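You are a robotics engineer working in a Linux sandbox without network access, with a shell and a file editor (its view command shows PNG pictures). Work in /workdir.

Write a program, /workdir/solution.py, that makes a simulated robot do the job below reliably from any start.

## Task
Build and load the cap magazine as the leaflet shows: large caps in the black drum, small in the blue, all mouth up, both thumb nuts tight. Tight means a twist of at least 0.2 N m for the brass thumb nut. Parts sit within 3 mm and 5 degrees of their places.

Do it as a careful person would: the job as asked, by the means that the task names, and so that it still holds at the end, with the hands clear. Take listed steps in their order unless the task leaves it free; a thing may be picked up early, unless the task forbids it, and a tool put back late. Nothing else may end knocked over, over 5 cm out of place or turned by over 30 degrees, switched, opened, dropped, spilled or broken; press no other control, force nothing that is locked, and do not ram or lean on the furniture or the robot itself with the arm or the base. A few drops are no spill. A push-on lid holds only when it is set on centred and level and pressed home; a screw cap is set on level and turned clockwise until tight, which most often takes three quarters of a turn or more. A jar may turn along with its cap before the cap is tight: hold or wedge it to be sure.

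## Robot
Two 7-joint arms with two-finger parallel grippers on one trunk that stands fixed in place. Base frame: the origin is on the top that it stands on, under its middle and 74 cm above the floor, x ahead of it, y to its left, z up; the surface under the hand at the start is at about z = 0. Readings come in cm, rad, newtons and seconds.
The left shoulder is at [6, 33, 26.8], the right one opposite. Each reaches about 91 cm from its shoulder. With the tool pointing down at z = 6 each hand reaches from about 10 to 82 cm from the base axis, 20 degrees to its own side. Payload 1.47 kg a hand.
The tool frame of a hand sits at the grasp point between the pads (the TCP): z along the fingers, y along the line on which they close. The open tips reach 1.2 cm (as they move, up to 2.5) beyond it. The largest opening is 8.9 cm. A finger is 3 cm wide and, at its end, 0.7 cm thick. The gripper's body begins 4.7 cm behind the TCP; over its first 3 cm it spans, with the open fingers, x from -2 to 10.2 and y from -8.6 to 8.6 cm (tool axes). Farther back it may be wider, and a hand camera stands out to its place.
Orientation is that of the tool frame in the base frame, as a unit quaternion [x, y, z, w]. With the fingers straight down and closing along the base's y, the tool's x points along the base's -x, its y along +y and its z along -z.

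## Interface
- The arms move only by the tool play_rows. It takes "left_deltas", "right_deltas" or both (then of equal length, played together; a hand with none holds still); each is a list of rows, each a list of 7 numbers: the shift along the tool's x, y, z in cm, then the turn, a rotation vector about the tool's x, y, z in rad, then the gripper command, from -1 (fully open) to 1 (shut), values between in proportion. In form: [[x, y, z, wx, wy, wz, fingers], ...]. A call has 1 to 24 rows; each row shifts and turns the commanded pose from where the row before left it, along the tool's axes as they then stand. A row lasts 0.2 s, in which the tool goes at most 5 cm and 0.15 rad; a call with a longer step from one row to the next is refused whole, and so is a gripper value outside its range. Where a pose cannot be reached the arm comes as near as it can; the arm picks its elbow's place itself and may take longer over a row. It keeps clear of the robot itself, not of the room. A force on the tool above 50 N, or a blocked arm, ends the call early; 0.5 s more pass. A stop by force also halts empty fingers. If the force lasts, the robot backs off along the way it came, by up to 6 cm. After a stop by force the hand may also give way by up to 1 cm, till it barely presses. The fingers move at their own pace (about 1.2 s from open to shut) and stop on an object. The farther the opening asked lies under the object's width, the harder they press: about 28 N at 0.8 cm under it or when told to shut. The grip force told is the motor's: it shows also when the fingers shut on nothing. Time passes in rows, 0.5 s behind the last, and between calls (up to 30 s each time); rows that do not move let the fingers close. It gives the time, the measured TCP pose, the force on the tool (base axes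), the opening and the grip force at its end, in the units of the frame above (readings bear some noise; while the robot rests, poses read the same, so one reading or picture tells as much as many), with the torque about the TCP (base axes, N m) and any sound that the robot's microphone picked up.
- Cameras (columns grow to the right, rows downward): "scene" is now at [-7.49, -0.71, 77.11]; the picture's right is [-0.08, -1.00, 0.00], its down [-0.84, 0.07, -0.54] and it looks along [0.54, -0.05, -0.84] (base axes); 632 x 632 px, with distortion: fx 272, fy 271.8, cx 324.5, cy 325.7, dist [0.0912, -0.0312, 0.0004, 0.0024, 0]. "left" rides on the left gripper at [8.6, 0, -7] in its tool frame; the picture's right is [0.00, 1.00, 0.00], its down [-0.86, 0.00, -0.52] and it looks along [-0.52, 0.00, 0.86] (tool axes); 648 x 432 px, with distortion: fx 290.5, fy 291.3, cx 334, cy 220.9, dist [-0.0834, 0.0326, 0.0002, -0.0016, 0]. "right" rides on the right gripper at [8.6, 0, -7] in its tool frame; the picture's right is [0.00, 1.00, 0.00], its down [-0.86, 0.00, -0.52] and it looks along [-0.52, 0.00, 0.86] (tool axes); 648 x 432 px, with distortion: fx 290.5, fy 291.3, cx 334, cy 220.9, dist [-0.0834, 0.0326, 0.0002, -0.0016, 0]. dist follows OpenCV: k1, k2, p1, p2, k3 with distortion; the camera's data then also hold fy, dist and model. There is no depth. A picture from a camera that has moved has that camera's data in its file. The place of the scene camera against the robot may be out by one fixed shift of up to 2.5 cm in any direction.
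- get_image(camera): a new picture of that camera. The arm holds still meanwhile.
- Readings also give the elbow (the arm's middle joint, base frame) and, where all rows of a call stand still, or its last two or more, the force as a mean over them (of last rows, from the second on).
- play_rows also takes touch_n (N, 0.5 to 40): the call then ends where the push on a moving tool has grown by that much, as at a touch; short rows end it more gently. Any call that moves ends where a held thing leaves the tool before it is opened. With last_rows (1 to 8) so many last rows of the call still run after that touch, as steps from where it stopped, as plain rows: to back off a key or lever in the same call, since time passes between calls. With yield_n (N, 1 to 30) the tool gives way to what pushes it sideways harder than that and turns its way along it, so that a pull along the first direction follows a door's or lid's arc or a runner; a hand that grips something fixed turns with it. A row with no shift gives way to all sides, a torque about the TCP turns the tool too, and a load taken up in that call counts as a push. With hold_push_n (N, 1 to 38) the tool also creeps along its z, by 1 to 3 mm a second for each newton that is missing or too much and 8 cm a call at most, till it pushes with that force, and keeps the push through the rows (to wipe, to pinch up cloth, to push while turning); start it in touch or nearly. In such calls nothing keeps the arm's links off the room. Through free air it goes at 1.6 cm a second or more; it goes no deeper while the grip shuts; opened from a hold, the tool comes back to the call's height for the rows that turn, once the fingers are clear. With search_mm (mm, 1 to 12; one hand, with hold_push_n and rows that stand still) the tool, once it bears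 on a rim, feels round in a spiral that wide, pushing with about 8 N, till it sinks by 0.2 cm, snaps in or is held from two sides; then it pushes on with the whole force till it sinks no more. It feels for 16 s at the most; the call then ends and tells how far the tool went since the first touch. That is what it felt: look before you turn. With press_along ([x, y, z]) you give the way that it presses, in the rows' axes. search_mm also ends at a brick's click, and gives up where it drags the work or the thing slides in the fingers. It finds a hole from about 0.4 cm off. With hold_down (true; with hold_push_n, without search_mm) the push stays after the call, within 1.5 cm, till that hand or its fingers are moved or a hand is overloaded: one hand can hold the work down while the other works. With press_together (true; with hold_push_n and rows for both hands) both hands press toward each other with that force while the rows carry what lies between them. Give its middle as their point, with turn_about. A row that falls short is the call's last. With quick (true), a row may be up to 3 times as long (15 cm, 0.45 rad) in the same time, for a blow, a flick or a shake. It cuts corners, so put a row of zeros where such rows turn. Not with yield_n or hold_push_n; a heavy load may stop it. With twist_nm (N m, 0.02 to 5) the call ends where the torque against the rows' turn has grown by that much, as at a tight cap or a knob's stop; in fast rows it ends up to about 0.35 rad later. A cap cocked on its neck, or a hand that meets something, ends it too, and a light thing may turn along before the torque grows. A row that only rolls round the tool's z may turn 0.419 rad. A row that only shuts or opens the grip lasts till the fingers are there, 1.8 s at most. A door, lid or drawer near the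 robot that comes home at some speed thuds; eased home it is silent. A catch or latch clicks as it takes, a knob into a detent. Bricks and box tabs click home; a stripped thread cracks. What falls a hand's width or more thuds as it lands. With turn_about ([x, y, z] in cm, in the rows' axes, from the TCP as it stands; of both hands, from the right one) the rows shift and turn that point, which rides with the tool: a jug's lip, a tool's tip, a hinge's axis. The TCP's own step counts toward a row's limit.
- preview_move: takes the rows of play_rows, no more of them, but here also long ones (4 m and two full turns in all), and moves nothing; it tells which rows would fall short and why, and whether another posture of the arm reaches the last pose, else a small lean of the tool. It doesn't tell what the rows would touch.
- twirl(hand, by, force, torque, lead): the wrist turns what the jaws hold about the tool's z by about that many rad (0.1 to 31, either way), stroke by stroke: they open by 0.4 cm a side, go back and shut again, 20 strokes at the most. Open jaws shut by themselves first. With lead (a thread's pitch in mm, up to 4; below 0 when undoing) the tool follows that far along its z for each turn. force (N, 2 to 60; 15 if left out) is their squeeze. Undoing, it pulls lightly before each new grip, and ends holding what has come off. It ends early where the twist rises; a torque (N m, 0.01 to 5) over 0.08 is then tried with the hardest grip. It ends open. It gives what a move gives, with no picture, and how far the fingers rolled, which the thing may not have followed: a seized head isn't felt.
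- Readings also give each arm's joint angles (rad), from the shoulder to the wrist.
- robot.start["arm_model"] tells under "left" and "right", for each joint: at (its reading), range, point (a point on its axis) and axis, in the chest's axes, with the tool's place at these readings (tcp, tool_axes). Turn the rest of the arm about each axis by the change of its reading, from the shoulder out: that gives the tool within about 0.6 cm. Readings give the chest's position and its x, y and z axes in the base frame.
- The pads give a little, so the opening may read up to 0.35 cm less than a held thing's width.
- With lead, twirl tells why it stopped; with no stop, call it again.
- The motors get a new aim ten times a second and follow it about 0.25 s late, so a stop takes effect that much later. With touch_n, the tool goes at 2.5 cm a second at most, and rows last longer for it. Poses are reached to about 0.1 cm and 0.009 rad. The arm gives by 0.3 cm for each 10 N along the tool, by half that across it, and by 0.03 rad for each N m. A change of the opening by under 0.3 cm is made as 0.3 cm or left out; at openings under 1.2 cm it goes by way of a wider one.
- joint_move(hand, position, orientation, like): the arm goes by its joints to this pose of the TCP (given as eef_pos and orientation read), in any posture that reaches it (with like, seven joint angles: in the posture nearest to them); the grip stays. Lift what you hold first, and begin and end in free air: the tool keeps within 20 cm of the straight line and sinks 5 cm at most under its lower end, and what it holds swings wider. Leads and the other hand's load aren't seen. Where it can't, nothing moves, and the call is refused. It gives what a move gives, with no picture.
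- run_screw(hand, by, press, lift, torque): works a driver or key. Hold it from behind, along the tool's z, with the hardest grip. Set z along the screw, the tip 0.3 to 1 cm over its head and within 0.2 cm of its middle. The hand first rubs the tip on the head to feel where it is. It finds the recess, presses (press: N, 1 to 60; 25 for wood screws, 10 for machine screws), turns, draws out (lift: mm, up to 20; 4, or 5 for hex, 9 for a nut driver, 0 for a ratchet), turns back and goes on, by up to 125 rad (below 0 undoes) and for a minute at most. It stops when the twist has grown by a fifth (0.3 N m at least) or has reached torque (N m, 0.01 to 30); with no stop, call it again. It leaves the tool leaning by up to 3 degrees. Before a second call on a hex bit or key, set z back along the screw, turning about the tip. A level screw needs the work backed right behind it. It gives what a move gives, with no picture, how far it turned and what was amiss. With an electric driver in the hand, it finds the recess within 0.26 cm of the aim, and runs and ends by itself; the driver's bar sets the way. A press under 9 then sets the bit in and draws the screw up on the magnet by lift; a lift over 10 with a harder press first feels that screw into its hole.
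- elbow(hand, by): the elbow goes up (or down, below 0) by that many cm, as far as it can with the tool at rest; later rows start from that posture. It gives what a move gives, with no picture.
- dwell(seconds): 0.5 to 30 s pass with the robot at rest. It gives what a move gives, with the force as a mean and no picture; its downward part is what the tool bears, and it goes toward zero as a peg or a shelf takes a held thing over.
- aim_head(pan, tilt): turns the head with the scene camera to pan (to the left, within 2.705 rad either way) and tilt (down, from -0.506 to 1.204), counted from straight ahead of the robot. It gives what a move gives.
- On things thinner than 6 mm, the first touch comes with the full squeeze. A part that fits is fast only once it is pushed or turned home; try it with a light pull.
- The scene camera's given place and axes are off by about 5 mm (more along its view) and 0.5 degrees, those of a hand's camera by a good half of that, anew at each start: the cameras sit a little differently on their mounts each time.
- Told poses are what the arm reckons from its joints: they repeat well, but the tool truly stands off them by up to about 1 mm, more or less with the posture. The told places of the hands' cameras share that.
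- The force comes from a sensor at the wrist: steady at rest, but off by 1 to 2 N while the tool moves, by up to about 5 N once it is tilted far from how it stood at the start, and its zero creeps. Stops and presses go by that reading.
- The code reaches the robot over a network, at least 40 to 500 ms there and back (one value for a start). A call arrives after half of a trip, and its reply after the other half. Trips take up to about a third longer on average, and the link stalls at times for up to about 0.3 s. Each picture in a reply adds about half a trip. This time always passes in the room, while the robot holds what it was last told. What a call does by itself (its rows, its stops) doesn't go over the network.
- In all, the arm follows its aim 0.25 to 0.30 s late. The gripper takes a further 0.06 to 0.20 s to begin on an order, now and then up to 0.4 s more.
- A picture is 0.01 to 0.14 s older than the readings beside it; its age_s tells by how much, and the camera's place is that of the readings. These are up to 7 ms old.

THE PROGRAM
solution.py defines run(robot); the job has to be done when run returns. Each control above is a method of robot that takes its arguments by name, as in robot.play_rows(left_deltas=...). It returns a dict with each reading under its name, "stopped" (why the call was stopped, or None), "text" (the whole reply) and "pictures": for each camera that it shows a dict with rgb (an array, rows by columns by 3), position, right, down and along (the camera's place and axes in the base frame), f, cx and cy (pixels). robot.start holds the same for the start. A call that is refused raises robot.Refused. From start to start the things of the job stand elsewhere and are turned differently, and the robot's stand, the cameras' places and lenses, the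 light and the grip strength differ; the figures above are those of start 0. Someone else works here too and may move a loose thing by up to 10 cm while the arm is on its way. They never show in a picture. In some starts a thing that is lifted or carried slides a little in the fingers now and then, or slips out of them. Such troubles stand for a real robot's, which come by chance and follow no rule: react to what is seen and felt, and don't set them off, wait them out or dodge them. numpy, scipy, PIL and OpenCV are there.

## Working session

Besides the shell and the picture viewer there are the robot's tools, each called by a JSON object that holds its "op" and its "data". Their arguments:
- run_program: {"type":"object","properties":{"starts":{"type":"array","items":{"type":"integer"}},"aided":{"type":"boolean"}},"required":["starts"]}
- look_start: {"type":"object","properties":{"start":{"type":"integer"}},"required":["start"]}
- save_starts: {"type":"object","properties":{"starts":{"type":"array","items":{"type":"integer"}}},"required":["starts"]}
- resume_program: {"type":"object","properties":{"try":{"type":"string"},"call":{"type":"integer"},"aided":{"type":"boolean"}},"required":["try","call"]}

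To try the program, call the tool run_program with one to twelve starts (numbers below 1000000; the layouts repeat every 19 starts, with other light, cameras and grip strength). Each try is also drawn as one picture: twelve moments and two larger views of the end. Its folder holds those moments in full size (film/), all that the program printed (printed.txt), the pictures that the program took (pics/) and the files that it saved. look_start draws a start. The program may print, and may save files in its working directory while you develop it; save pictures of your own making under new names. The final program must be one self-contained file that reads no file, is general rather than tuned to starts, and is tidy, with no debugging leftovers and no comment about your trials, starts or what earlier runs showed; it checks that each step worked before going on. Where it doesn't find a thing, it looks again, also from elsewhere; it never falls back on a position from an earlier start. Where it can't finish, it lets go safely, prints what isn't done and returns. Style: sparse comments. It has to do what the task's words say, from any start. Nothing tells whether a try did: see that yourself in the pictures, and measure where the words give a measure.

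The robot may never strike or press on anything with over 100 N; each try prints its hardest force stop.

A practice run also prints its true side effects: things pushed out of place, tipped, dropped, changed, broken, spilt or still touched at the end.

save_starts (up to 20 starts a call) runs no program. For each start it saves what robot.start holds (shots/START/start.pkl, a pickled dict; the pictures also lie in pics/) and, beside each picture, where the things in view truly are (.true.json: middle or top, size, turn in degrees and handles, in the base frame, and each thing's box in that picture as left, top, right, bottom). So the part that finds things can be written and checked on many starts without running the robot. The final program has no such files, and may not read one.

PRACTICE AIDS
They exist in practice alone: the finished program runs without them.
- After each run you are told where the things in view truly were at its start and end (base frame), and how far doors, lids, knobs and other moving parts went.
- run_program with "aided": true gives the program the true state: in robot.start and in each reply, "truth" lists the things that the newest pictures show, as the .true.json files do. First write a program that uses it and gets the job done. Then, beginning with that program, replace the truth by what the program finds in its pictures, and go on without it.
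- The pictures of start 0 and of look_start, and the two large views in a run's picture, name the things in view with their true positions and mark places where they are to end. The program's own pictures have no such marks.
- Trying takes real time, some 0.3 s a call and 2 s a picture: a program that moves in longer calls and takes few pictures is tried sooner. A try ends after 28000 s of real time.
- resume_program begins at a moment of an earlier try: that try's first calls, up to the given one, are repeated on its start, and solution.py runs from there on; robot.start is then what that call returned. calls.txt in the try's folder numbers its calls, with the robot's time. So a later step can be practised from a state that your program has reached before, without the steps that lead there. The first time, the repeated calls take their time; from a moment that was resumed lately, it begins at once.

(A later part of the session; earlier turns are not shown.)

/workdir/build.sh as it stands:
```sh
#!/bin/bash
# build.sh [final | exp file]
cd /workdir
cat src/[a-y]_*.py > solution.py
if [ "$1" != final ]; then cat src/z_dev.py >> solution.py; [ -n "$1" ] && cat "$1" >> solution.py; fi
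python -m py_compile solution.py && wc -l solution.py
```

```bash
cd /workdir; grep -n -E "DROP|FAIL|COLL|^layout|OK" tmp/m1.txt | cut -c1-200 | head -60; cat src/z_dev.py; cat tmp/mock.py
```

```text
3:   DROP blue drum [ 44.79 -20.46   1.3 ]
8:   DROP large cap [40.66 -2.69  2.2 ]
19:   DROP small cap [40.75 -0.26  2.05]
22:   DROP small cap [41.11  2.28  2.05]
25:   DROP small cap [42.43 12.67  0.65]
28:   DROP small cap [ 35.51 -39.33   0.65]
31:   DROP small cap [37.49 -3.    2.05]
35:   DROP small cap [ 25.86 -15.05   0.65]
46:   DROP small cap [39.43 11.82  0.65]

# ---------------- development harness (not part of the final program) ----------------
import pickle, time, traceback, os
LOG = open('log.txt', 'w')
def log(*a):
    print(*a, file=LOG, flush=True)
np.set_printoptions(precision=2, suppress=True, linewidth=200)
def ps(T):
    return f"{place_of(T)} yaw {np.degrees(yaw_of(T)):.1f} tilt {np.degrees(np.arccos(np.clip(abs(T[2,2]),0,1))):.1f}"
class Proxy:
    def __init__(s, r):
        s.r = r; s.start = r.start; s.Refused = r.Refused; s.n = 0; s.truth = None; s.t = 0; s.last = None; s.t0 = time.time()
    def __getattr__(s, name):
        def f(**kw):
            s.n += 1
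            try:
                out = getattr(s.r, name)(**kw)
            except s.Refused as e:
                log(f'[{s.n}] {name} REFUSED {e}'); raise
            h = kw.get('hand') or ('left' if 'left_deltas' in kw else 'right' if 'right_deltas' in kw else None)
            opts = {k: v for k, v in kw.items() if 'deltas' not in k and k not in ('press_along', 'hand', 'position', 'orientation', 'like')}
            s.t = out.get('time_s', s.t)
            if name == 'get_image':
                s.truth = out.get('truth'); s.last = out['pictures']
                log(f'[{s.n}] picture {kw["camera"]}')
            elif name == 'preview_move':
                log(f'[{s.n}] preview', out['text'][:200].replace('\n', ' '))
            elif h:
                T = frame(out[h + '_eef_pos'], Rotation.from_quat(out[h + '_orientation']).as_rotvec())
                extra = {k: v for k, v in out.items() if not k.startswith(('left_', 'right_', 'chest', 'head', 'time_s', 'text', 'pictures', 'truth', 'stopped')) and 'joints allow' not in k}
                log(f"[{s.n}] t={s.t} {name} {h[0]} n={len(kw.get(h + '_deltas', []))} {opts or ''} {ps(T)} w={out[h + '_width']} gf={out[h + '_gripper_force']} F={out[h + '_ft_force']} q={np.array(out[h + '_joint angles']).round(1).tolist()} {('STOP ' + out['stopped']) if out['stopped'] else ''} {extra or ''}")
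            return out
        return f
NAMES = {'large weld cap': LARGE_CAP, 'small weld cap': SMALL_CAP, 'brass thumb nut': NUT, 'black drum': BLACK_DRUM, 'blue drum': BLUE_DRUM, 'clear cover': COVER, 'large cap holder': HOLDER, 'small cap holder': HOLDER}
JOB = None
def true_of(kind, pose):
    R = JOB.robot
    c = carried(pose, [(0, 0, kind.height / 2)])[0]
    L = [t for t in (R.truth or []) if NAMES.get(t['name']) is kind or (kind in CAPS and NAMES.get(t['name']) in CAPS)]
    if not L: return 'no truth'
    t = min(L, key=lambda t: np.linalg.norm(np.array(t['centre']) - c))
    dy = np.degrees(wrap(np.radians(t['yaw'] - 90) - yaw_of(pose), kind.period)) if kind.period else 0
    return f"TRUE {t['name']} d={np.array(t['centre']) - c} dyaw {dy:.1f} tilt {t['tilt']}"
def traced(owner, name, after=None, before=None):
    f = owner[name] if isinstance(owner, dict) else getattr(owner, name)
    def g(*a, **k):
        if before: before(*a, **k)
        try:
            r = f(*a, **k)
        except Trouble as e:
            if not getattr(e, 'told', 0): log(f'  TROUBLE in {name}: {e}'); e.told = 1
            raise
        if after: after(r, *a, **k)
        return r
    if isinstance(owner, dict): owner[name] = g
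    else: setattr(owner, name, g)
STATES = {}
def keep(r, arm):
    tb = JOB.table
    STATES[JOB.robot.n] = dict(side=arm.side, mount=arm.mount, offset=arm.offset, pose=arm.pose, width=arm.width, opening=arm.opening, truth=JOB.robot.truth, bench=tb.bench, leaflet=tb.leaflet,
        bare=np.packbits(tb.bare), spots=tb.spots[[0, -1]], seats=[(t.kind.name, t.pose, t.mouth, t.filled) for t in tb.seats],
        loose=[(t.kind.name, t.pose, t.quality) for t in tb.loose], mounted=[(t.kind.name, t.pose) for t in tb.mounted], load=JOB.load and (JOB.load.kind.name, JOB.load.pose))
    if KEEP: pickle.dump(STATES, open('states.pkl', 'wb'))
KEEP = True
traced(Arm, 'look', keep)
traced(globals(), 'calibrate', lambda r, sights, b: log('  calibrate', len(sights), ps(r[0]), {h: (place_of(o), place_of(m), np.degrees(turn_of(m))) for h, (o, m) in r[1].items()}, 'rms', round(r[2], 2)))
def show_table(r=None, *a):
    tb = JOB.table
    log('  leaflet', ps(tb.leaflet))
    for t in tb.loose: log('   ', t.kind.name, ps(t.pose), round(t.quality, 2))
traced(Table, 'absorb', lambda r, tb, v: log('  absorb:', [sum(t.kind is k for t in tb.loose) for k in LOOSE], 'odd', [(t.kind.name, t.middle.round(1).tolist(), round(float(t.pose[2, 2]), 1), round(t.quality, 2)) for t in tb.loose if not (t.upright and t.on_table)], 'unseen', tb.unseen.sum()))
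traced(Surveyor, 'survey', show_table)
def attach(job):
    global JOB
    JOB = job
    return job
traced(Handler, 'examine', lambda r, j, arm, th: log('  examine', r.kind.name, ps(r.pose), round(r.quality, 2), 'moved', round(float(apart(r.pose, th.pose)), 2), true_of(r.kind, r.pose)))
traced(Assembler, 'plan', lambda r, j, th, seat: log('  plan', th.kind.name, th.middle, r and (r.arm.side, round(r.cost, 2), ps(r.grasp), 'RESCUE w %.2f' % r.width if r.end is None else '')))
traced(globals(), 'fit_held', lambda r, v, k, pose: log('  held', k.name, 'fit shift', place_of(r) - place_of(pose), round(np.degrees(wrap(yaw_of(r) - yaw_of(pose))), 1), true_of(k, pose)))
traced(Assembler, 'confirm', lambda r, j, seats, view=None: log('  confirm', r, [true_of(s.kind, s.pose) for s in seats[:1]], [t['tilt'] for t in j.robot.truth or [] if len(seats) > 1]))
traced(Handler, 'steady', lambda r, j, arm, cap, *a: log('  steadied', true_of(cap.kind, cap.pose)))
traced(globals(), 'stance', lambda r, views, seat: log('  stance', place_of(seat.pose), 'shift', r[0, :2], 'lean', np.degrees(r[1, :2]).round(1), np.degrees(np.linalg.norm(r[1])).round(1), true_of(seat.kind, seat.pose)))
traced(Handler, 'free_place', lambda r, j, arm, turn: log('  free place', turn, r is not None and ps(r)))
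traced(globals(), 'find_leaning', lambda r, v, k, near: log('  leaning', k.name, ps(r.pose), round(r.quality, 2), true_of(k, r.pose)))
traced(Assembler, 'fill', before=lambda j, seat: seat.filled or log('=== fill', seat.kind.name, ps(seat.pose)))
for _n in ('go', 'take', 'tidy', 'advance', 'seek', 'lookout', 'steady'): traced(Assembler, _n)
def restore(job, blob):
    import base64, zlib
    d = pickle.loads(zlib.decompress(base64.b64decode(blob)))
    kinds = {k.name: k for k in LOOSE}
    tb = job.table = Table(d['bench'], d['bench'] @ d['leaflet'])
    tb.bare[:] = (tb.spots[:, 0] > 15) & (tb.spots[:, 0] < 75) & (abs(tb.spots[:, 1]) < 35); tb.unseen[:] = False
    tb.loose = [Thing(kinds[k], p, q) for k, p, q in d['loose']]
    tb.seats = [Seat(kinds[k], p, mouth=m, filled=f) for k, p, m, f in d['seats']]
    for arm in job.arms:
        arm.offset, arm.mount = d['fix'][arm.side]; arm.opening = arm.width
        if arm.side == d['side']: job.active = arm; arm.opening = d.get('opening', arm.width)
    job.load = d['load'] and Thing(kinds[d['load'][0]], d['load'][1])
def harness(robot, body, blob=None):
    P = Proxy(robot)
    if blob:
        import base64, zlib
        P.start = dict(robot.start, arm_model=pickle.loads(zlib.decompress(base64.b64decode(blob)))['arm_model'])
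    job = attach(Assembler(P))
    try:
        if blob: restore(job, blob)
        body(job)
    except Exception:
        log(traceback.format_exc()); print(traceback.format_exc()[-600:])
    job.withdraw()
    job.report()
    print('t', P.t, 'troubles', dict(__import__('collections').Counter(t[-75:][:40] if 'left the tool' not in t else 'slip' for t in job.troubles)))
def run(robot):
    harness(robot, lambda job: job.work())
# kinematic mock: python tmp/mock.py layouts(comma) [drop probability] [seed] [v]
import sys, pickle, glob, time, traceback, io, os
import numpy as np
G={}
for f in sorted(glob.glob('/workdir/src/[a-y]_*.py')): exec(compile(open(f).read(),f,'exec'),G)
globals().update({k:v for k,v in G.items() if not k.startswith('__')})
np.set_printoptions(precision=2,suppress=True,linewidth=170)
L=pickle.load(open('/workdir/tmp/layouts.pkl','rb')); KINDS={k.name:k for k in LOOSE}
V=len(sys.argv)>4
def say(*a):
    if V: print(*a)
GRAY=np.full((432,648,3),(120,130,135),np.uint8)
class Robot:
    class Refused(Exception): pass
    def __init__(s,n,p,seed):
        st=pickle.load(open(f'/workdir/shots/{n}/start.pkl','rb')); st.pop('pictures',None)
        s.start=st; s.p=p; s.rng=np.random.default_rng(seed+100*n); s.t=0; s.calls=0
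        s.kin={h:Arm(s,h,{}) for h in SHOULDERS}
        s.q={h:np.array(st[h+'_joint angles']) for h in SHOULDERS}; s.w={h:8.8 for h in SHOULDERS}
        s.world=Table(L[n]['bench'],L[n]['leaflet']); s.world.loose=[Thing(KINDS[k],P.copy()) for k,P in L[n]['things']]; s.world.lay_out(1)
        s.held=None; s.events=[]; s.mingap=9; s.cpu=time.process_time(); s.think=0
    def tool(s,h): return s.kin[h].chain(s.q[h])[2]
    def reply(s,stopped=None,**more):
        out=dict(stopped=stopped,time_s=s.t,**more); s.calls+=1; s.t+=0.5
        for h in SHOULDERS:
            T=s.tool(h); out.update({h+'_eef_pos':place_of(T).tolist(),h+'_orientation':Rotation.from_matrix(T[:3,:3]).as_quat().tolist(),h+'_width':s.w[h],h+'_joint angles':s.q[h].tolist()})
        s.cpu=time.process_time(); return out
    def enter(s): s.think+=time.process_time()-s.cpu
    def check(s,h,path):
        o='left' if h=='right' else 'right'
        ob=np.array([(x,y,0,0,0,r,z-r,z+r) for x,y,z,r in s.kin[o].balls(s.q[o],8.8) if r>1.5])
        g=Mover.gaps(s.kin[h],path,s.w[h],np.vstack([s.world.obstacles(),ob])).min()
        if g<-0.12 and s.held is None or g<-0.5: s.events.append(f'COLLISION {g:.2f} {h} at {place_of(s.tool(h))}'); say(s.events[-1])
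    def settle(s,th,fell=False):
        for seat in s.world.seats:
            if seat.kind is th.kind and not seat.filled and apart(seat.pose,th.pose)<.25 and th.pose[2,3]<seat.mouth and th.upright: seat.filled=True; return
        c=th.middle; k=th.kind
        if fell: c=c+np.r_[s.rng.normal(0,1.2,2),0]
        how=s.rng.integers(3) if fell and k is NUT else -1
        if how==2: th.pose=frame(th.middle)@pitched(np.pi)@frame((0,0,-.9))
        if how==0: th.pose=frame(th.middle)@frame((0,0,-.9))
        if fell and k in CAPS or how==1 or abs(th.pose[2,2])<.5:
            hd=s.rng.uniform(0,7) if fell else np.arctan2(th.pose[1,2],th.pose[0,2]); P=frame((0,0,k.radius))@yawed(hd)@pitched(np.pi/2)@frame((0,0,-k.height/2))
        elif th.pose[2,2]>0: P=yawed(yaw_of(th.pose))
        else: P=frame((0,0,k.height))@pitched(np.pi)
        for i in range(300):
            at=c*(1,1,0)+np.r_[s.rng.normal(0,.05*i,2),0]; pts=carried(frame(at)@P,k.shell)
            if beside(pts,s.world.obstacles()).min()>(.05 if fell else -.1): th.pose=frame(at)@P; break
            if k in CAPS and beside(at,prisms_of(BASE,s.world.bench))<0 and beside(pts,[p for m in s.world.mounted for p in prisms_of(m.kind,m.pose)]+[(*place_of(p)[:2],0,0,0,.8,0,0) for p in s.world.posts]).min()>0.05:
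                th.pose=frame(at+1.4*UP)@P; break
        if not fell and i>0: s.events.append(f'bad set-down {k.name}')
        s.world.loose.append(th)
    def fingers(s,h,g):
        want=4.44*(1-g)-.04; T=s.tool(h)
        if s.held and s.held[0]==h:
            if want>s.w[h]+.1: th=s.held[1]; th.pose=T@s.held[2]; s.held=None; s.settle(th); s.w[h]=want; s.t+=.5
            return
        if want<s.w[h]-.1:
            for th in s.world.loose:
                m=carried(np.linalg.inv(T),[th.middle])[0]
                if abs(m[0])<2.3 and abs(m[1])<.5 and -1<m[2]<3.6:
                    wd=th.kind.height if abs(dot(th.pose[:3,2],T[:3,1]))>.7 else th.kind.width
                    if want<wd: s.world.loose.remove(th); s.held=(h,th,np.linalg.inv(T)@th.pose); s.w[h]=wd-.03; s.t+=.7; s.fuse=s.rng.integers(2,14) if s.rng.random()<s.p and th.kind.name in os.environ.get('ONLY',th.kind.name) else -1; return
        s.t+=abs(want-s.w[h])/7; s.w[h]=want
    def slip(s,h):
        if s.held and s.held[0]==h:
            s.fuse-=1
            if s.fuse==0:
                th=s.held[1]; th.pose=s.tool(h)@s.held[2]; s.held=None; s.settle(th,True); s.w[h]=th.kind.width-.9; s.events.append('drop '+th.kind.name); say('   DROP',th.kind.name,th.middle); return True
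    def play_rows(s,left_deltas=None,right_deltas=None,**o):
        s.enter(); h='left' if left_deltas else 'right'; rows=np.array(left_deltas or right_deltas)
        if len(rows)>24 or np.linalg.norm(rows[:,:3],axis=1).max()>5 or np.linalg.norm(rows[:,3:6],axis=1).max()>.15: raise s.Refused('row too long')
        T=s.tool(h); path=[]; stopped=None
        for r in rows:
            s.fingers(h,r[6]); new=T@frame(r[:3],r[3:6]); s.t+=max(.2,np.linalg.norm(r[:3])/2.5*('touch_n' in o))
            if 'touch_n' in o and s.held and Thing(s.held[1].kind,new@s.held[2]).bottom<-.12: stopped='force on the tool changed'; break
            q=s.kin[h].track(s.q[h],np.concatenate([line(T,new,1.0),[new]]))
            if q is None: s.events.append(f'SHORT {h} {place_of(new)}'); say(s.events[-1]); break
            s.q[h]=q[-1]; T=new; path.append(q[-1])
            if np.linalg.norm(r[:3])>.3 and s.slip(h): stopped='the held thing left the tool'; break
        if path: s.check(h,np.array(path))
        return s.reply(stopped)
    def joint_move(s,hand,position,orientation,like):
        s.enter(); goal=frame(position,Rotation.from_quat(orientation).as_rotvec()); q=s.kin[hand].track(np.array(like),[goal]*4)
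        if q is None or s.rng.random()<.03: raise s.Refused('no way')
        if s.table_known: s.check(hand,np.linspace(s.q[hand],q[-1],20))
        s.t+=1+abs(q[-1]-s.q[hand]).max(); s.q[hand]=q[-1]; return s.reply()
    table_known=False
    def preview_move(s,**k): s.t+=.4; return dict(text='ok')
    def twirl(s,hand,by,**o):
        s.enter(); T=s.tool(hand); s.q[hand]=s.kin[hand].track(s.q[hand],[raised(T,4.6-(T@s.held[2])[2,3])]*3)[-1]
        s.fingers(hand,.07); s.t+=130; return s.reply('the twist at the wrist rose')
    def get_image(s,camera):
        s.enter(); E=s.tool(camera)@frame(CAMERA); R=E[:3,:3]; s.t+=.3
        return s.reply(pictures={camera:dict(rgb=GRAY,f=290.,fy=290.,cx=330.,cy=220.,dist=[0]*5,position=place_of(E),right=R@(0,1,0),down=R@unit(np.array((-.86,0,-.52))),along=R@unit(np.array((-.52,0,.86))))})
R=None
def visible(view,t):
    ray=t.middle-place_of(view.eye)
    return np.linalg.norm(ray)<52 and ray@view.eye[:3,2]>3 and view.sample(view.open,view.project(carried(t.pose,t.kind.body))).mean()>.6
G['find_things']=lambda view,kinds,floor:[Thing(t.kind,t.pose.copy(),.6) for t in R.world.loose if t.kind in kinds and visible(view,t) and floor(view.project(t.middle)) is not None and (floor(view.project(t.middle))>0)!=t.on_table]
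def fake_refine(view,thing):
    c=[t for t in R.world.loose if t.kind is thing.kind and np.linalg.norm(t.middle-thing.middle)<.3]
    return (c[0].pose.copy(),.8) if c else (thing.pose,.1)
G['stance']=lambda views,seat:(SL.append(sum(ramp(np.linalg.norm(unit(place_of(v.eye)-seat.middle)[:2]),.35,.7) for v in views)),np.zeros((2,3)))[1]
SL=[]
G['gleams']=lambda *a:False
G['find_leaning']=lambda views,kind,near:next((Thing(kind,t.pose.copy(),.7) for t in R.world.loose if t.kind is kind),Thing(kind,frame(near),0))
G['refine']=fake_refine; G['fit_held']=lambda v,k,p:p
G['sits']=lambda v,seat,*a:any(s.filled and s.kind is seat.kind and apart(s.pose,seat.pose)<.1 for s in R.world.seats)
View.discount=lambda s,o:None
Table.is_gone=staticmethod(lambda view,t:visible(view,t) and not any(x.kind is t.kind and np.linalg.norm(x.middle-t.middle)<.5 for x in R.world.loose))
def fb(s): R.table_known=True; return Table(R.world.bench,R.world.bench@R.world.leaflet)
Surveyor.find_bench=fb; Surveyor.read_labels=lambda s,v:1
View.fit=lambda s,pose,*a,**k:(pose,.9,1)
G['find_screws']=lambda v,b:[(i,p) for i,p in enumerate(carried(b,SCREWS))]
G['calibrate']=lambda sights,b:(b,{h:(np.eye(4),np.eye(4)) for h in SHOULDERS},.1)
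def trace(cls,name,f):
    old=getattr(cls,name)
    def g(*a,**k):
        r=old(*a,**k); f(r,*a); return r
    setattr(cls,name,g)
PL=[]
trace(Handler,'take',lambda r,j,th,*a:(PL.append((r.cost,th.kind.name,r.end is None)),say(f't={R.t:.0f} take',th.kind.name,th.middle,r.arm.side,f'cost {r.cost:.1f} tilt {np.degrees(np.arccos(min(1,-r.grasp[2,2]))):.0f}','RESCUE %.1f'%r.width if r.end is None else '')))
_init=Trouble.__init__
def ti(s,m): _init(s,m); say('   trouble:',m)
Trouble.__init__=ti
def one(n,p,seed):
    global R
    R=Robot(n,p,seed); job=Assembler(R); PL.clear(); SL.clear(); t0=time.time()
    try: job.work()
    except Trouble as e: job.troubles.append('FATAL '+str(e))
    except Exception: traceback.print_exc()
    job.withdraw()
    import collections
    print(n,'OK  ' if all(s.filled for s in R.world.seats) else 'FAIL '+str([s.kind.name for s in R.world.seats if not s.filled][:1]),f't={R.t:.0f} think={R.think:.0f} calls={R.calls} takes={len(PL)} rescues={sum(p[2] for p in PL)} slant={min(SL or [0]):.1f} maxcost={max([p[0] for p in PL] or [0]):.1f}',dict(collections.Counter(t[:50] for t in job.troubles if 'left the tool' not in t)),[e for e in R.events if not e.startswith('drop')][:4],'drops',sum(e.startswith('drop') for e in R.events),flush=True)
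    return job
if __name__=='__main__':
    ns=range(19) if sys.argv[1]=='all' else [int(x) for x in sys.argv[1].split(',')]
    for n in ns: one(n,float(sys.argv[2]) if len(sys.argv)>2 else 0,int(sys.argv[3]) if len(sys.argv)>3 else 0)
```

```bash
cd /workdir; ./build.sh; (timeout 1500 python -u tmp/mock.py 4 0.2 1 v > tmp/m4.txt 2>&1; timeout 1500 python -u tmp/mock.py 5,6,7,8,17,18 0.2 1 > tmp/m5.txt 2>&1) & sleep 1; echo started
```

```text
2004 solution.py
started
```

{"op": "run_program", "data": {"starts": [38,41,42,46,47,69,35,36,37], "aided": true}}

```text
start 38: the program ran to its end; ended at 876 s after 357 calls; force stops 0; side effects: none; picture: runs/029_start38/film.png
truly, at the start (base frame, cm): black drum middle [20.9, 11.2, 1.3], turned 180.0 degrees; large weld cap middle [45.6, -10.1, 1.0], turned 92.0 degrees; large weld cap middle [22.3, -18.4, 1.0], turned 61.0 degrees; large weld cap middle [41.0, -10.7, 1.0], turned 107.0 degrees; large weld cap middle [13.6, -8.8, 1.0], turned -150.0 degrees; large weld cap middle [22.8, 0.7, 1.0], turned 150.0 degrees; large weld cap middle [53.1, -11.1, 1.0], turned 135.0 degrees; blue drum middle [71.7, 5.2, 1.3], turned 169.0 degrees; small weld cap middle [65.4, -21.9, 0.8], turned 71.0 degrees; small weld cap middle [83.1, 1.7, 0.8], turned 136.0 degrees; small weld cap middle [45.0, -16.3, 0.8], turned -31.0 degrees; small weld cap middle [66.0, -15.6, 0.8], turned -120.0 degrees; small weld cap middle [81.7, -7.4, 0.8], turned 152.0 degrees; small weld cap middle [72.1, -26.7, 0.8], turned 96.0 degrees; clear cover middle [47.7, 14.0, 1.6], turned 8.0 degrees; brass thumb nut middle [36.5, -14.4, 0.9], turned -91.0 degrees
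truly, at the end (base frame, cm): black drum middle [42.4, 0.0, 2.7], turned 179.0 degrees; large weld cap middle [44.2, 3.0, 2.7], turned 104.0 degrees; large weld cap middle [40.5, -3.1, 2.7], turned 105.0 degrees; large weld cap middle [44.2, -3.2, 2.7], turned 103.0 degrees; large weld cap middle [38.8, 0.0, 2.7], turned -135.0 degrees; large weld cap middle [40.7, 3.1, 2.7], turned 166.0 degrees; large weld cap middle [46.0, -0.1, 2.7], turned 152.0 degrees; blue drum middle [53.6, 0.0, 2.7], turned 180.0 degrees; small weld cap middle [51.8, -3.2, 2.7], turned 91.0 degrees; small weld cap middle [55.4, -3.2, 2.7], turned -167.0 degrees; small weld cap middle [50.0, 0.0, 2.7], turned -18.0 degrees; small weld cap middle [51.8, 3.1, 2.7], turned -92.0 degrees; small weld cap middle [57.2, -0.1, 2.7], turned 106.0 degrees; clear cover middle [48.0, 0.0, 5.6], turned 0.0 degrees; brass thumb nut middle [42.4, 0.0, 5.5], turned -98.0 degrees; brass thumb nut middle [53.6, 0.0, 5.5], turned 100.0 degrees
The magazine is built and loaded, and both thumb nuts are tight.
t 875.9 troubles {'slip': 1}

start 41: the program ran to its end; ended at 808 s after 318 calls; force stops 0; side effects: none; picture: runs/029_start41/film.png
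truly, at the start (base frame, cm): black drum middle [44.0, 26.0, 1.3], turned 15.0 degrees; large weld cap middle [13.8, 4.8, 1.0], turned -55.0 degrees; large weld cap middle [46.3, 38.5, 1.0], turned -27.0 degrees; large weld cap middle [19.2, 29.7, 1.0], turned 9.0 degrees; large weld cap middle [35.3, 35.6, 1.0], turned 21.0 degrees; large weld cap middle [37.1, -18.2, 1.0], turned 89.0 degrees; large weld cap middle [21.8, -19.2, 1.0], turned -159.0 degrees; blue drum middle [48.2, -15.8, 1.3], turned 1.0 degrees; small weld cap middle [46.9, -30.1, 0.8], turned 89.0 degrees; small weld cap middle [22.8, -6.2, 0.8], turned -26.0 degrees; small weld cap middle [21.3, 2.7, 0.8], turned 46.0 degrees; small weld cap middle [11.3, -23.9, 0.8], turned 12.0 degrees; small weld cap middle [39.8, -22.5, 0.8], turned 34.0 degrees; clear cover middle [47.1, 2.3, 1.6], turned -94.0 degrees; brass thumb nut middle [13.3, 0.0, 0.9], turned -3.0 degrees; brass thumb nut middle [24.4, 10.3, 0.9], turned 108.0 degrees
truly, at the end (base frame, cm): black drum middle [35.0, 7.6, 2.7], turned -29.0 degrees; large weld cap middle [31.9, 5.7, 2.7], turned -30.0 degrees; large weld cap middle [31.8, 9.3, 2.7], turned -75.0 degrees; large weld cap middle [34.9, 11.2, 2.7], turned -29.0 degrees; large weld cap middle [38.1, 5.9, 2.7], turned -19.0 degrees; large weld cap middle [35.0, 4.0, 2.7], turned 103.0 degrees; large weld cap middle [38.0, 9.4, 2.7], turned 116.0 degrees; blue drum middle [35.0, -3.6, 2.7], turned -31.0 degrees; small weld cap middle [38.2, -1.9, 2.7], turned -8.0 degrees; small weld cap middle [35.1, 0.1, 2.7], turned 62.0 degrees; small weld cap middle [34.9, -7.2, 2.7], turned 25.0 degrees; small weld cap middle [38.1, -5.4, 2.7], turned -58.0 degrees; small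 weld cap middle [31.9, -1.7, 2.7], turned 40.0 degrees; clear cover middle [35.0, 2.0, 5.6], turned -90.0 degrees; brass thumb nut middle [35.0, -3.6, 5.5], turned -54.0 degrees; brass thumb nut middle [35.0, 7.6, 5.5], turned 70.0 degrees
The magazine is built and loaded, and both thumb nuts are tight.
t 807.6 troubles {}

start 42: the program ran to its end; ended at 774 s after 333 calls; force stops 0; side effects: none; picture: runs/029_start42/film.png
truly, at the start (base frame, cm): black drum middle [45.0, 18.3, 1.3], turned -19.0 degrees; large weld cap middle [24.9, 8.1, 1.0], turned 82.0 degrees; large weld cap middle [43.7, 27.2, 1.0], turned -145.0 degrees; large weld cap middle [17.7, 2.7, 1.0], turned 96.0 degrees; large weld cap middle [34.1, 12.0, 1.0], turned -121.0 degrees; large weld cap middle [19.8, -3.8, 1.0], turned -150.0 degrees; large weld cap middle [13.9, 3.2, 1.0], turned 95.0 degrees; blue drum middle [49.1, -24.5, 1.3], turned 65.0 degrees; small weld cap middle [24.4, -11.0, 0.8], turned 160.0 degrees; small weld cap middle [21.1, -15.4, 0.8], turned 58.0 degrees; small weld cap middle [34.4, -37.3, 0.8], turned 61.0 degrees; small weld cap middle [28.3, -15.6, 0.8], turned 97.0 degrees; small weld cap middle [7.3, -17.4, 0.8], turned 43.0 degrees; small weld cap middle [13.2, -15.8, 0.8], turned 41.0 degrees; clear cover middle [49.9, -4.0, 1.6], turned -102.0 degrees; brass thumb nut middle [25.5, -1.4, 0.9], turned 58.0 degrees
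truly, at the end (base frame, cm): black drum middle [35.0, 2.6, 2.7], turned -30.0 degrees; large weld cap middle [32.0, 0.8, 2.7], turned 68.0 degrees; large weld cap middle [31.9, 4.4, 2.7], turned -113.0 degrees; large weld cap middle [38.1, 4.4, 2.7], turned 101.0 degrees; large weld cap middle [38.1, 0.8, 2.7], turned -78.0 degrees; large weld cap middle [35.0, -1.0, 2.7], turned -165.0 degrees; large weld cap middle [35.1, 6.2, 2.7], turned 53.0 degrees; blue drum middle [35.0, -8.6, 2.7], turned 90.0 degrees; small weld cap middle [35.1, -5.0, 2.7], turned 150.0 degrees; small weld cap middle [38.1, -6.8, 2.7], turned 41.0 degrees; small weld cap middle [38.1, -10.4, 2.7], turned 106.0 degrees; small weld cap middle [35.0, -12.2, 2.7], turned 118.0 degrees; small weld cap middle [31.9, -6.8, 2.7], turned 2.0 degrees; clear cover middle [35.0, -3.0, 5.6], turned -90.0 degrees; brass thumb nut middle [35.0, 2.6, 5.5], turned 39.0 degrees; brass thumb nut middle [35.0, -8.6, 5.5], turned 157.0 degrees
The magazine is built and loaded, and both thumb nuts are tight.
t 773.9 troubles {}

start 46: the program ran to its end; ended at 766 s after 316 calls; force stops 0; side effects: none; picture: runs/029_start46/film.png
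truly, at the start (base frame, cm): black drum middle [29.5, 19.1, 1.3], turned 121.0 degrees; large weld cap middle [44.6, -10.7, 1.0], turned -9.0 degrees; large weld cap middle [44.6, 11.2, 1.0], turned 166.0 degrees; large weld cap middle [58.1, -17.4, 1.0], turned 80.0 degrees; large weld cap middle [52.9, -12.6, 1.0], turned -16.0 degrees; large weld cap middle [41.2, 5.2, 1.0], turned -168.0 degrees; large weld cap middle [31.7, -22.2, 1.0], turned -127.0 degrees; blue drum middle [80.1, 10.0, 1.3], turned -159.0 degrees; small weld cap middle [51.6, -7.3, 0.8], turned -94.0 degrees; small weld cap middle [76.6, -20.3, 0.8], turned -81.0 degrees; small weld cap middle [66.1, -11.9, 0.8], turned -3.0 degrees; small weld cap middle [71.3, -14.1, 0.8], turned 52.0 degrees; small weld cap middle [73.8, -21.3, 0.8], turned 0.0 degrees; small weld cap middle [60.9, -13.6, 0.8], turned 10.0 degrees; clear cover middle [59.0, 12.3, 1.6], turned -4.0 degrees; brass thumb nut middle [66.1, -18.6, 0.9], turned -38.0 degrees
truly, at the end (base frame, cm): black drum middle [52.4, 0.0, 2.7], turned 120.0 degrees; large weld cap middle [50.6, 3.1, 2.7], turned 9.0 degrees; large weld cap middle [54.2, -3.1, 2.7], turned 152.0 degrees; large weld cap middle [50.6, -3.1, 2.7], turned 44.0 degrees; large weld cap middle [56.1, 0.0, 2.7], turned -17.0 degrees; large weld cap middle [54.3, 3.2, 2.7], turned -155.0 degrees; large weld cap middle [48.9, 0.0, 2.7], turned -101.0 degrees; blue drum middle [63.6, 0.0, 2.7], turned -122.0 degrees; small weld cap middle [67.2, -0.1, 2.7], turned -28.0 degrees; small weld cap middle [65.3, -3.2, 2.7], turned -100.0 degrees; small weld cap middle [62.0, 3.1, 2.7], turned 8.0 degrees; small weld cap middle [61.8, -3.1, 2.7], turned 49.0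 degrees; small weld cap middle [65.5, 3.0, 2.7], turned 30.0 degrees; small weld cap middle [60.0, 0.1, 2.7], turned -3.0 degrees; clear cover middle [58.1, 0.0, 5.6], turned 0.0 degrees; brass thumb nut middle [52.4, 0.0, 5.5], turned -52.0 degrees
The magazine is built and loaded, and both thumb nuts are tight.
t 765.8 troubles {}

start 47: the program ran to its end; ended at 734 s after 306 calls; force stops 0; side effects: none; picture: runs/029_start47/film.png
truly, at the start (base frame, cm): black drum middle [70.1, -7.3, 1.3], turned -122.0 degrees; large weld cap middle [82.9, 14.6, 1.0], turned 111.0 degrees; large weld cap middle [64.1, -18.8, 1.0], turned -112.0 degrees; large weld cap middle [51.5, 23.6, 1.0], turned 19.0 degrees; large weld cap middle [83.4, 8.4, 1.0], turned 86.0 degrees; large weld cap middle [63.2, 8.9, 1.0], turned 108.0 degrees; large weld cap middle [58.8, 14.2, 1.0], turned -89.0 degrees; blue drum middle [25.7, -15.0, 1.3], turned 77.0 degrees; small weld cap middle [66.2, 17.5, 0.8], turned -98.0 degrees; small weld cap middle [32.9, 20.5, 0.8], turned 78.0 degrees; small weld cap middle [44.4, 8.4, 0.8], turned -47.0 degrees; small weld cap middle [39.5, 15.6, 0.8], turned 152.0 degrees; small weld cap middle [47.8, 8.6, 0.8], turned 41.0 degrees; clear cover middle [46.2, -12.6, 1.6], turned -9.0 degrees; brass thumb nut middle [33.0, 28.2, 0.9], turned 62.0 degrees; brass thumb nut middle [20.9, 21.8, 0.9], turned -170.0 degrees
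truly, at the end (base frame, cm): black drum middle [57.6, 0.0, 2.7], turned -120.0 degrees; large weld cap middle [59.4, 3.0, 2.7], turned 150.0 degrees; large weld cap middle [55.8, 3.1, 2.7], turned -79.0 degrees; large weld cap middle [59.4, -3.2, 2.7], turned -10.0 degrees; large weld cap middle [61.2, -0.1, 2.7], turned 120.0 degrees; large weld cap middle [53.9, -0.1, 2.7], turned 29.0 degrees; large weld cap middle [55.8, -3.1, 2.7], turned -87.0 degrees; blue drum middle [46.4, -0.1, 2.7], turned 60.0 degrees; small weld cap middle [42.8, -0.1, 2.7], turned -126.0 degrees; small weld cap middle [44.5, -3.2, 2.7], turned 60.0 degrees; small weld cap middle [48.2, -3.2, 2.7], turned -19.0 degrees; small weld cap middle [48.2, 3.1, 2.7], turned 138.0 degrees; small weld cap middle [50.0, -0.1, 2.7], turned 38.0 degrees; small weld cap middle [44.6, 3.1, 2.7], turned -94.0 degrees; clear cover middle [52.0, 0.0, 5.6], turned 0.0 degrees; brass thumb nut middle [57.6, 0.0, 5.5], turned -52.0 degrees
The magazine is built and loaded, and both thumb nuts are tight.
t 734.0 troubles {}

start 69: the program ran to its end; ended at 503 s after 303 calls; force stops 0; side effects: none; picture: runs/029_start69/film.png
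truly, at the start (base frame, cm): black drum middle [18.6, 2.7, 1.3], turned -165.0 degrees; large weld cap middle [36.4, 17.0, 1.0], turned 145.0 degrees; large weld cap middle [33.9, 20.4, 1.0], turned -92.0 degrees; large weld cap middle [41.4, 14.0, 1.0], turned -40.0 degrees; large weld cap middle [0.5, 12.3, 1.0], turned -100.0 degrees; large weld cap middle [6.7, 10.6, 1.0], turned 108.0 degrees; large weld cap middle [24.2, 29.9, 1.0], turned -32.0 degrees; blue drum middle [36.3, -22.0, 1.3], turned -83.0 degrees; small weld cap middle [19.3, -9.6, 0.8], turned -67.0 degrees; small weld cap middle [17.9, -5.9, 0.8], turned -175.0 degrees; small weld cap middle [21.5, -16.0, 0.8], turned 177.0 degrees; small weld cap middle [17.9, -13.4, 0.8], turned 100.0 degrees; small weld cap middle [45.5, -25.2, 0.8], turned -6.0 degrees; small weld cap middle [2.6, -24.5, 0.8], turned 125.0 degrees; clear cover middle [42.9, -0.5, 1.6], turned -97.0 degrees; brass thumb nut middle [12.6, -7.7, 0.9], turned -63.0 degrees
truly, at the end (base frame, cm): black drum middle [30.0, 2.6, 2.7], turned -150.0 degrees; large weld cap middle [30.0, 6.2, 2.7], turned 79.0 degrees; large weld cap middle [33.1, 0.7, 2.7], turned -104.0 degrees; large weld cap middle [30.0, -1.1, 2.7], turned -36.0 degrees; large weld cap middle [26.9, 4.4, 2.7], turned -121.0 degrees; large weld cap middle [33.1, 4.4, 2.7], turned 151.0 degrees; large weld cap middle [26.9, 0.8, 2.7], turned -20.0 degrees; blue drum middle [30.0, -8.6, 2.7], turned -29.0 degrees; small weld cap middle [33.1, -6.8, 2.7], turned -56.0 degrees; small weld cap middle [30.0, -5.0, 2.7], turned 105.0 degrees; small weld cap middle [26.9, -6.9, 2.7], turned 144.0 degrees; small weld cap middle [33.2, -10.3, 2.7], turned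 -58.0 degrees; small weld cap middle [26.9, -10.5, 2.7], turned -24.0 degrees; small weld cap middle [2.6, -24.5, 0.8], turned 125.0 degrees; clear cover middle [42.9, -0.5, 1.6], turned -97.0 degrees; brass thumb nut middle [12.6, -7.7, 0.9], turned -63.0 degrees
Not done: a small cap is not mounted; a cover is not mounted; a thumb nut is not mounted; a thumb nut is not mounted. Last trouble: ['there is no free way']
t 502.7 troubles {'the large cap is not where it was': 1, 'the small cap is too near the robot': 7, 'there is no free way': 11}

start 35: the program ran to its end; ended at 1048 s after 471 calls; force stops 0; side effects: none; picture: runs/029_start35/film.png
truly, at the start (base frame, cm): black drum middle [42.7, 29.3, 1.3], turned -30.0 degrees; large weld cap middle [10.8, 22.3, 1.0], turned -140.0 degrees; large weld cap middle [44.7, 43.5, 1.0], turned 116.0 degrees; large weld cap middle [34.7, 45.0, 1.0], turned 121.0 degrees; large weld cap middle [23.4, 10.4, 1.0], turned 12.0 degrees; blue drum middle [46.8, -16.8, 1.3], turned 30.0 degrees; small weld cap middle [41.6, -5.9, 0.8], turned -105.0 degrees; small weld cap middle [20.9, -25.0, 0.8], turned 0.0 degrees; small weld cap middle [35.2, -9.2, 0.8], turned -119.0 degrees; small weld cap middle [9.9, -17.7, 0.8], turned 124.0 degrees; small weld cap middle [17.8, 0.8, 0.8], turned -19.0 degrees; small weld cap middle [20.3, -13.5, 0.8], turned 161.0 degrees; clear cover middle [50.1, 4.4, 1.6], turned -88.0 degrees; brass thumb nut middle [11.7, 5.1, 0.9], turned 133.0 degrees; brass thumb nut middle [16.6, 5.3, 0.9], turned 88.0 degrees; leaflet middle [67.6, 4.4, 13.3], turned -88.0 degrees
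truly, at the end (base frame, cm): black drum middle [35.0, 12.6, 2.7], turned -30.0 degrees; large weld cap middle [35.0, 16.2, 2.7], turned -141.0 degrees; large weld cap middle [38.1, 10.7, 2.7], turned 68.0 degrees; large weld cap middle [31.9, 10.8, 2.7], turned 62.0 degrees; large weld cap middle [31.8, 14.4, 2.7], turned 19.0 degrees; large weld cap middle [35.0, 9.0, 2.7], turned 31.0 degrees; large weld cap middle [38.1, 14.4, 2.7], turned 43.0 degrees; blue drum middle [35.0, 1.4, 2.7], turned 29.0 degrees; small weld cap middle [38.1, -0.4, 2.7], turned -105.0 degrees; small weld cap middle [38.1, 3.2, 2.7], turned -105.0 degrees; small weld cap middle [35.0, 5.0, 2.7], turned -104.0 degrees; small weld cap middle [31.9, 3.2, 2.7], turned 82.0 degrees; small weld cap middle [31.9, -0.4, 2.7], turned -76.0 degrees; small weld cap middle [35.0, -2.2, 2.7], turned -173.0 degrees; clear cover middle [35.0, 6.9, 5.6], turned -90.0 degrees; brass thumb nut middle [35.0, 1.4, 5.5], turned 143.0 degrees
The magazine is built and loaded, and both thumb nuts are tight.
t 1047.7 troubles {'the black drum does not go into its plac': 1, 'slip': 2, 'the small cap is not where it was': 1}

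start 36: the program ran to its end; ended at 760 s after 316 calls; force stops 0; side effects: none; picture: runs/029_start36/film.png
truly, at the start (base frame, cm): black drum middle [40.1, 6.7, 1.3], turned 85.0 degrees; large weld cap middle [53.0, 7.4, 1.0], turned -39.0 degrees; large weld cap middle [19.8, -3.9, 1.0], turned 32.0 degrees; large weld cap middle [21.6, 14.4, 1.0], turned 1.0 degrees; large weld cap middle [23.0, 19.3, 1.0], turned -174.0 degrees; large weld cap middle [20.1, 9.0, 1.0], turned -61.0 degrees; large weld cap middle [23.3, -21.1, 1.0], turned -61.0 degrees; blue drum middle [46.8, -41.9, 1.3], turned 40.0 degrees; small weld cap middle [31.7, -26.7, 0.8], turned -162.0 degrees; small weld cap middle [27.2, -19.8, 0.8], turned -59.0 degrees; small weld cap middle [24.5, -14.8, 0.8], turned 149.0 degrees; clear cover middle [48.3, -12.0, 1.6], turned -91.0 degrees; brass thumb nut middle [26.3, -4.4, 0.9], turned 131.0 degrees; brass thumb nut middle [47.8, -30.7, 0.9], turned -113.0 degrees; small cap holder middle [28.5, -35.5, 0.7], turned -90.0 degrees; large cap holder middle [28.5, 9.5, 0.8], turned -90.0 degrees
truly, at the end (base frame, cm): black drum middle [35.0, -7.4, 2.7], turned 89.0 degrees; large weld cap middle [38.0, -9.2, 2.7], turned 5.0 degrees; large weld cap middle [38.1, -5.6, 2.7], turned -74.0 degrees; large weld cap middle [34.9, -11.0, 2.7], turned -75.0 degrees; blue drum middle [35.0, -18.6, 2.7], turned 90.0 degrees; small weld cap middle [34.9, -22.2, 2.7], turned -159.0 degrees; small weld cap middle [31.8, -16.8, 2.7], turned -63.0 degrees; small weld cap middle [38.1, -16.8, 2.7], turned 128.0 degrees; small weld cap middle [31.8, -20.3, 2.7], turned -121.0 degrees; small weld cap middle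 [35.0, -15.0, 2.7], turned -106.0 degrees; small weld cap middle [38.1, -20.4, 2.7], turned -121.0 degrees; clear cover middle [35.0, -13.0, 5.6], turned -90.0 degrees; brass thumb nut middle [35.0, -7.4, 5.5], turned 92.0 degrees; brass thumb nut middle [35.0, -18.6, 5.5], turned -105.0 degrees
The magazine is built and loaded, and both thumb nuts are tight.
t 760.4 troubles {'the large cap is not where it was': 2}

start 37: the program ran to its end; ended at 924 s after 347 calls; force stops 0; side effects: none; picture: runs/029_start37/film.png
truly, at the start (base frame, cm): black drum middle [42.2, 2.3, 1.3], turned -100.0 degrees; large weld cap middle [22.6, -15.5, 1.0], turned -4.0 degrees; large weld cap middle [19.0, -24.1, 1.0], turned 27.0 degrees; large weld cap middle [13.4, 3.9, 1.0], turned 17.0 degrees; large weld cap middle [14.3, -8.3, 1.0], turned -115.0 degrees; large weld cap middle [6.7, -12.3, 1.0], turned -167.0 degrees; large weld cap middle [36.3, -6.5, 1.0], turned 114.0 degrees; blue drum middle [45.6, -45.8, 1.3], turned -131.0 degrees; small weld cap middle [25.5, -22.5, 0.8], turned -135.0 degrees; small weld cap middle [34.9, -37.6, 0.8], turned 93.0 degrees; small weld cap middle [27.8, -28.3, 0.8], turned 45.0 degrees; small weld cap middle [31.6, -54.1, 0.8], turned -94.0 degrees; clear cover middle [47.9, -19.0, 1.6], turned -96.0 degrees; brass thumb nut middle [30.4, 11.4, 0.9], turned -123.0 degrees; small cap holder middle [28.5, -45.5, 0.7], turned -90.0 degrees; large cap holder middle [28.5, -0.5, 0.8], turned -90.0 degrees
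truly, at the end (base frame, cm): black drum middle [35.0, -17.4, 2.7], turned -90.0 degrees; large weld cap middle [35.0, -21.0, 2.7], turned -28.0 degrees; large weld cap middle [38.1, -15.6, 2.7], turned 8.0 degrees; large weld cap middle [31.9, -15.5, 2.7], turned -26.0 degrees; large weld cap middle [31.9, -19.1, 2.7], turned -142.0 degrees; large weld cap middle [35.0, -13.7, 2.7], turned 92.0 degrees; large weld cap middle [38.1, -19.1, 2.7], turned 105.0 degrees; blue drum middle [35.0, -28.6, 2.7], turned -90.0 degrees; small weld cap middle [38.1, -30.4, 2.7], turned -150.0 degrees; small weld cap middle [35.0, -25.0, 2.7], turned -90.0 degrees; small weld cap middle [31.8, -26.9, 2.7], turned -2.0 degrees; small weld cap middle [31.9, -30.5, 2.7], turned -15.0 degrees; small weld cap middle [35.0, -32.2, 2.7], turned 110.0 degrees; small weld cap middle [38.1, -26.8, 2.7], turned 0.0 degrees; clear cover middle [35.0, -23.0, 5.6], turned -90.0 degrees; brass thumb nut middle [35.0, -17.4, 5.5], turned -177.0 degrees
The magazine is built and loaded, and both thumb nuts are tight.
t 923.9 troubles {}
```

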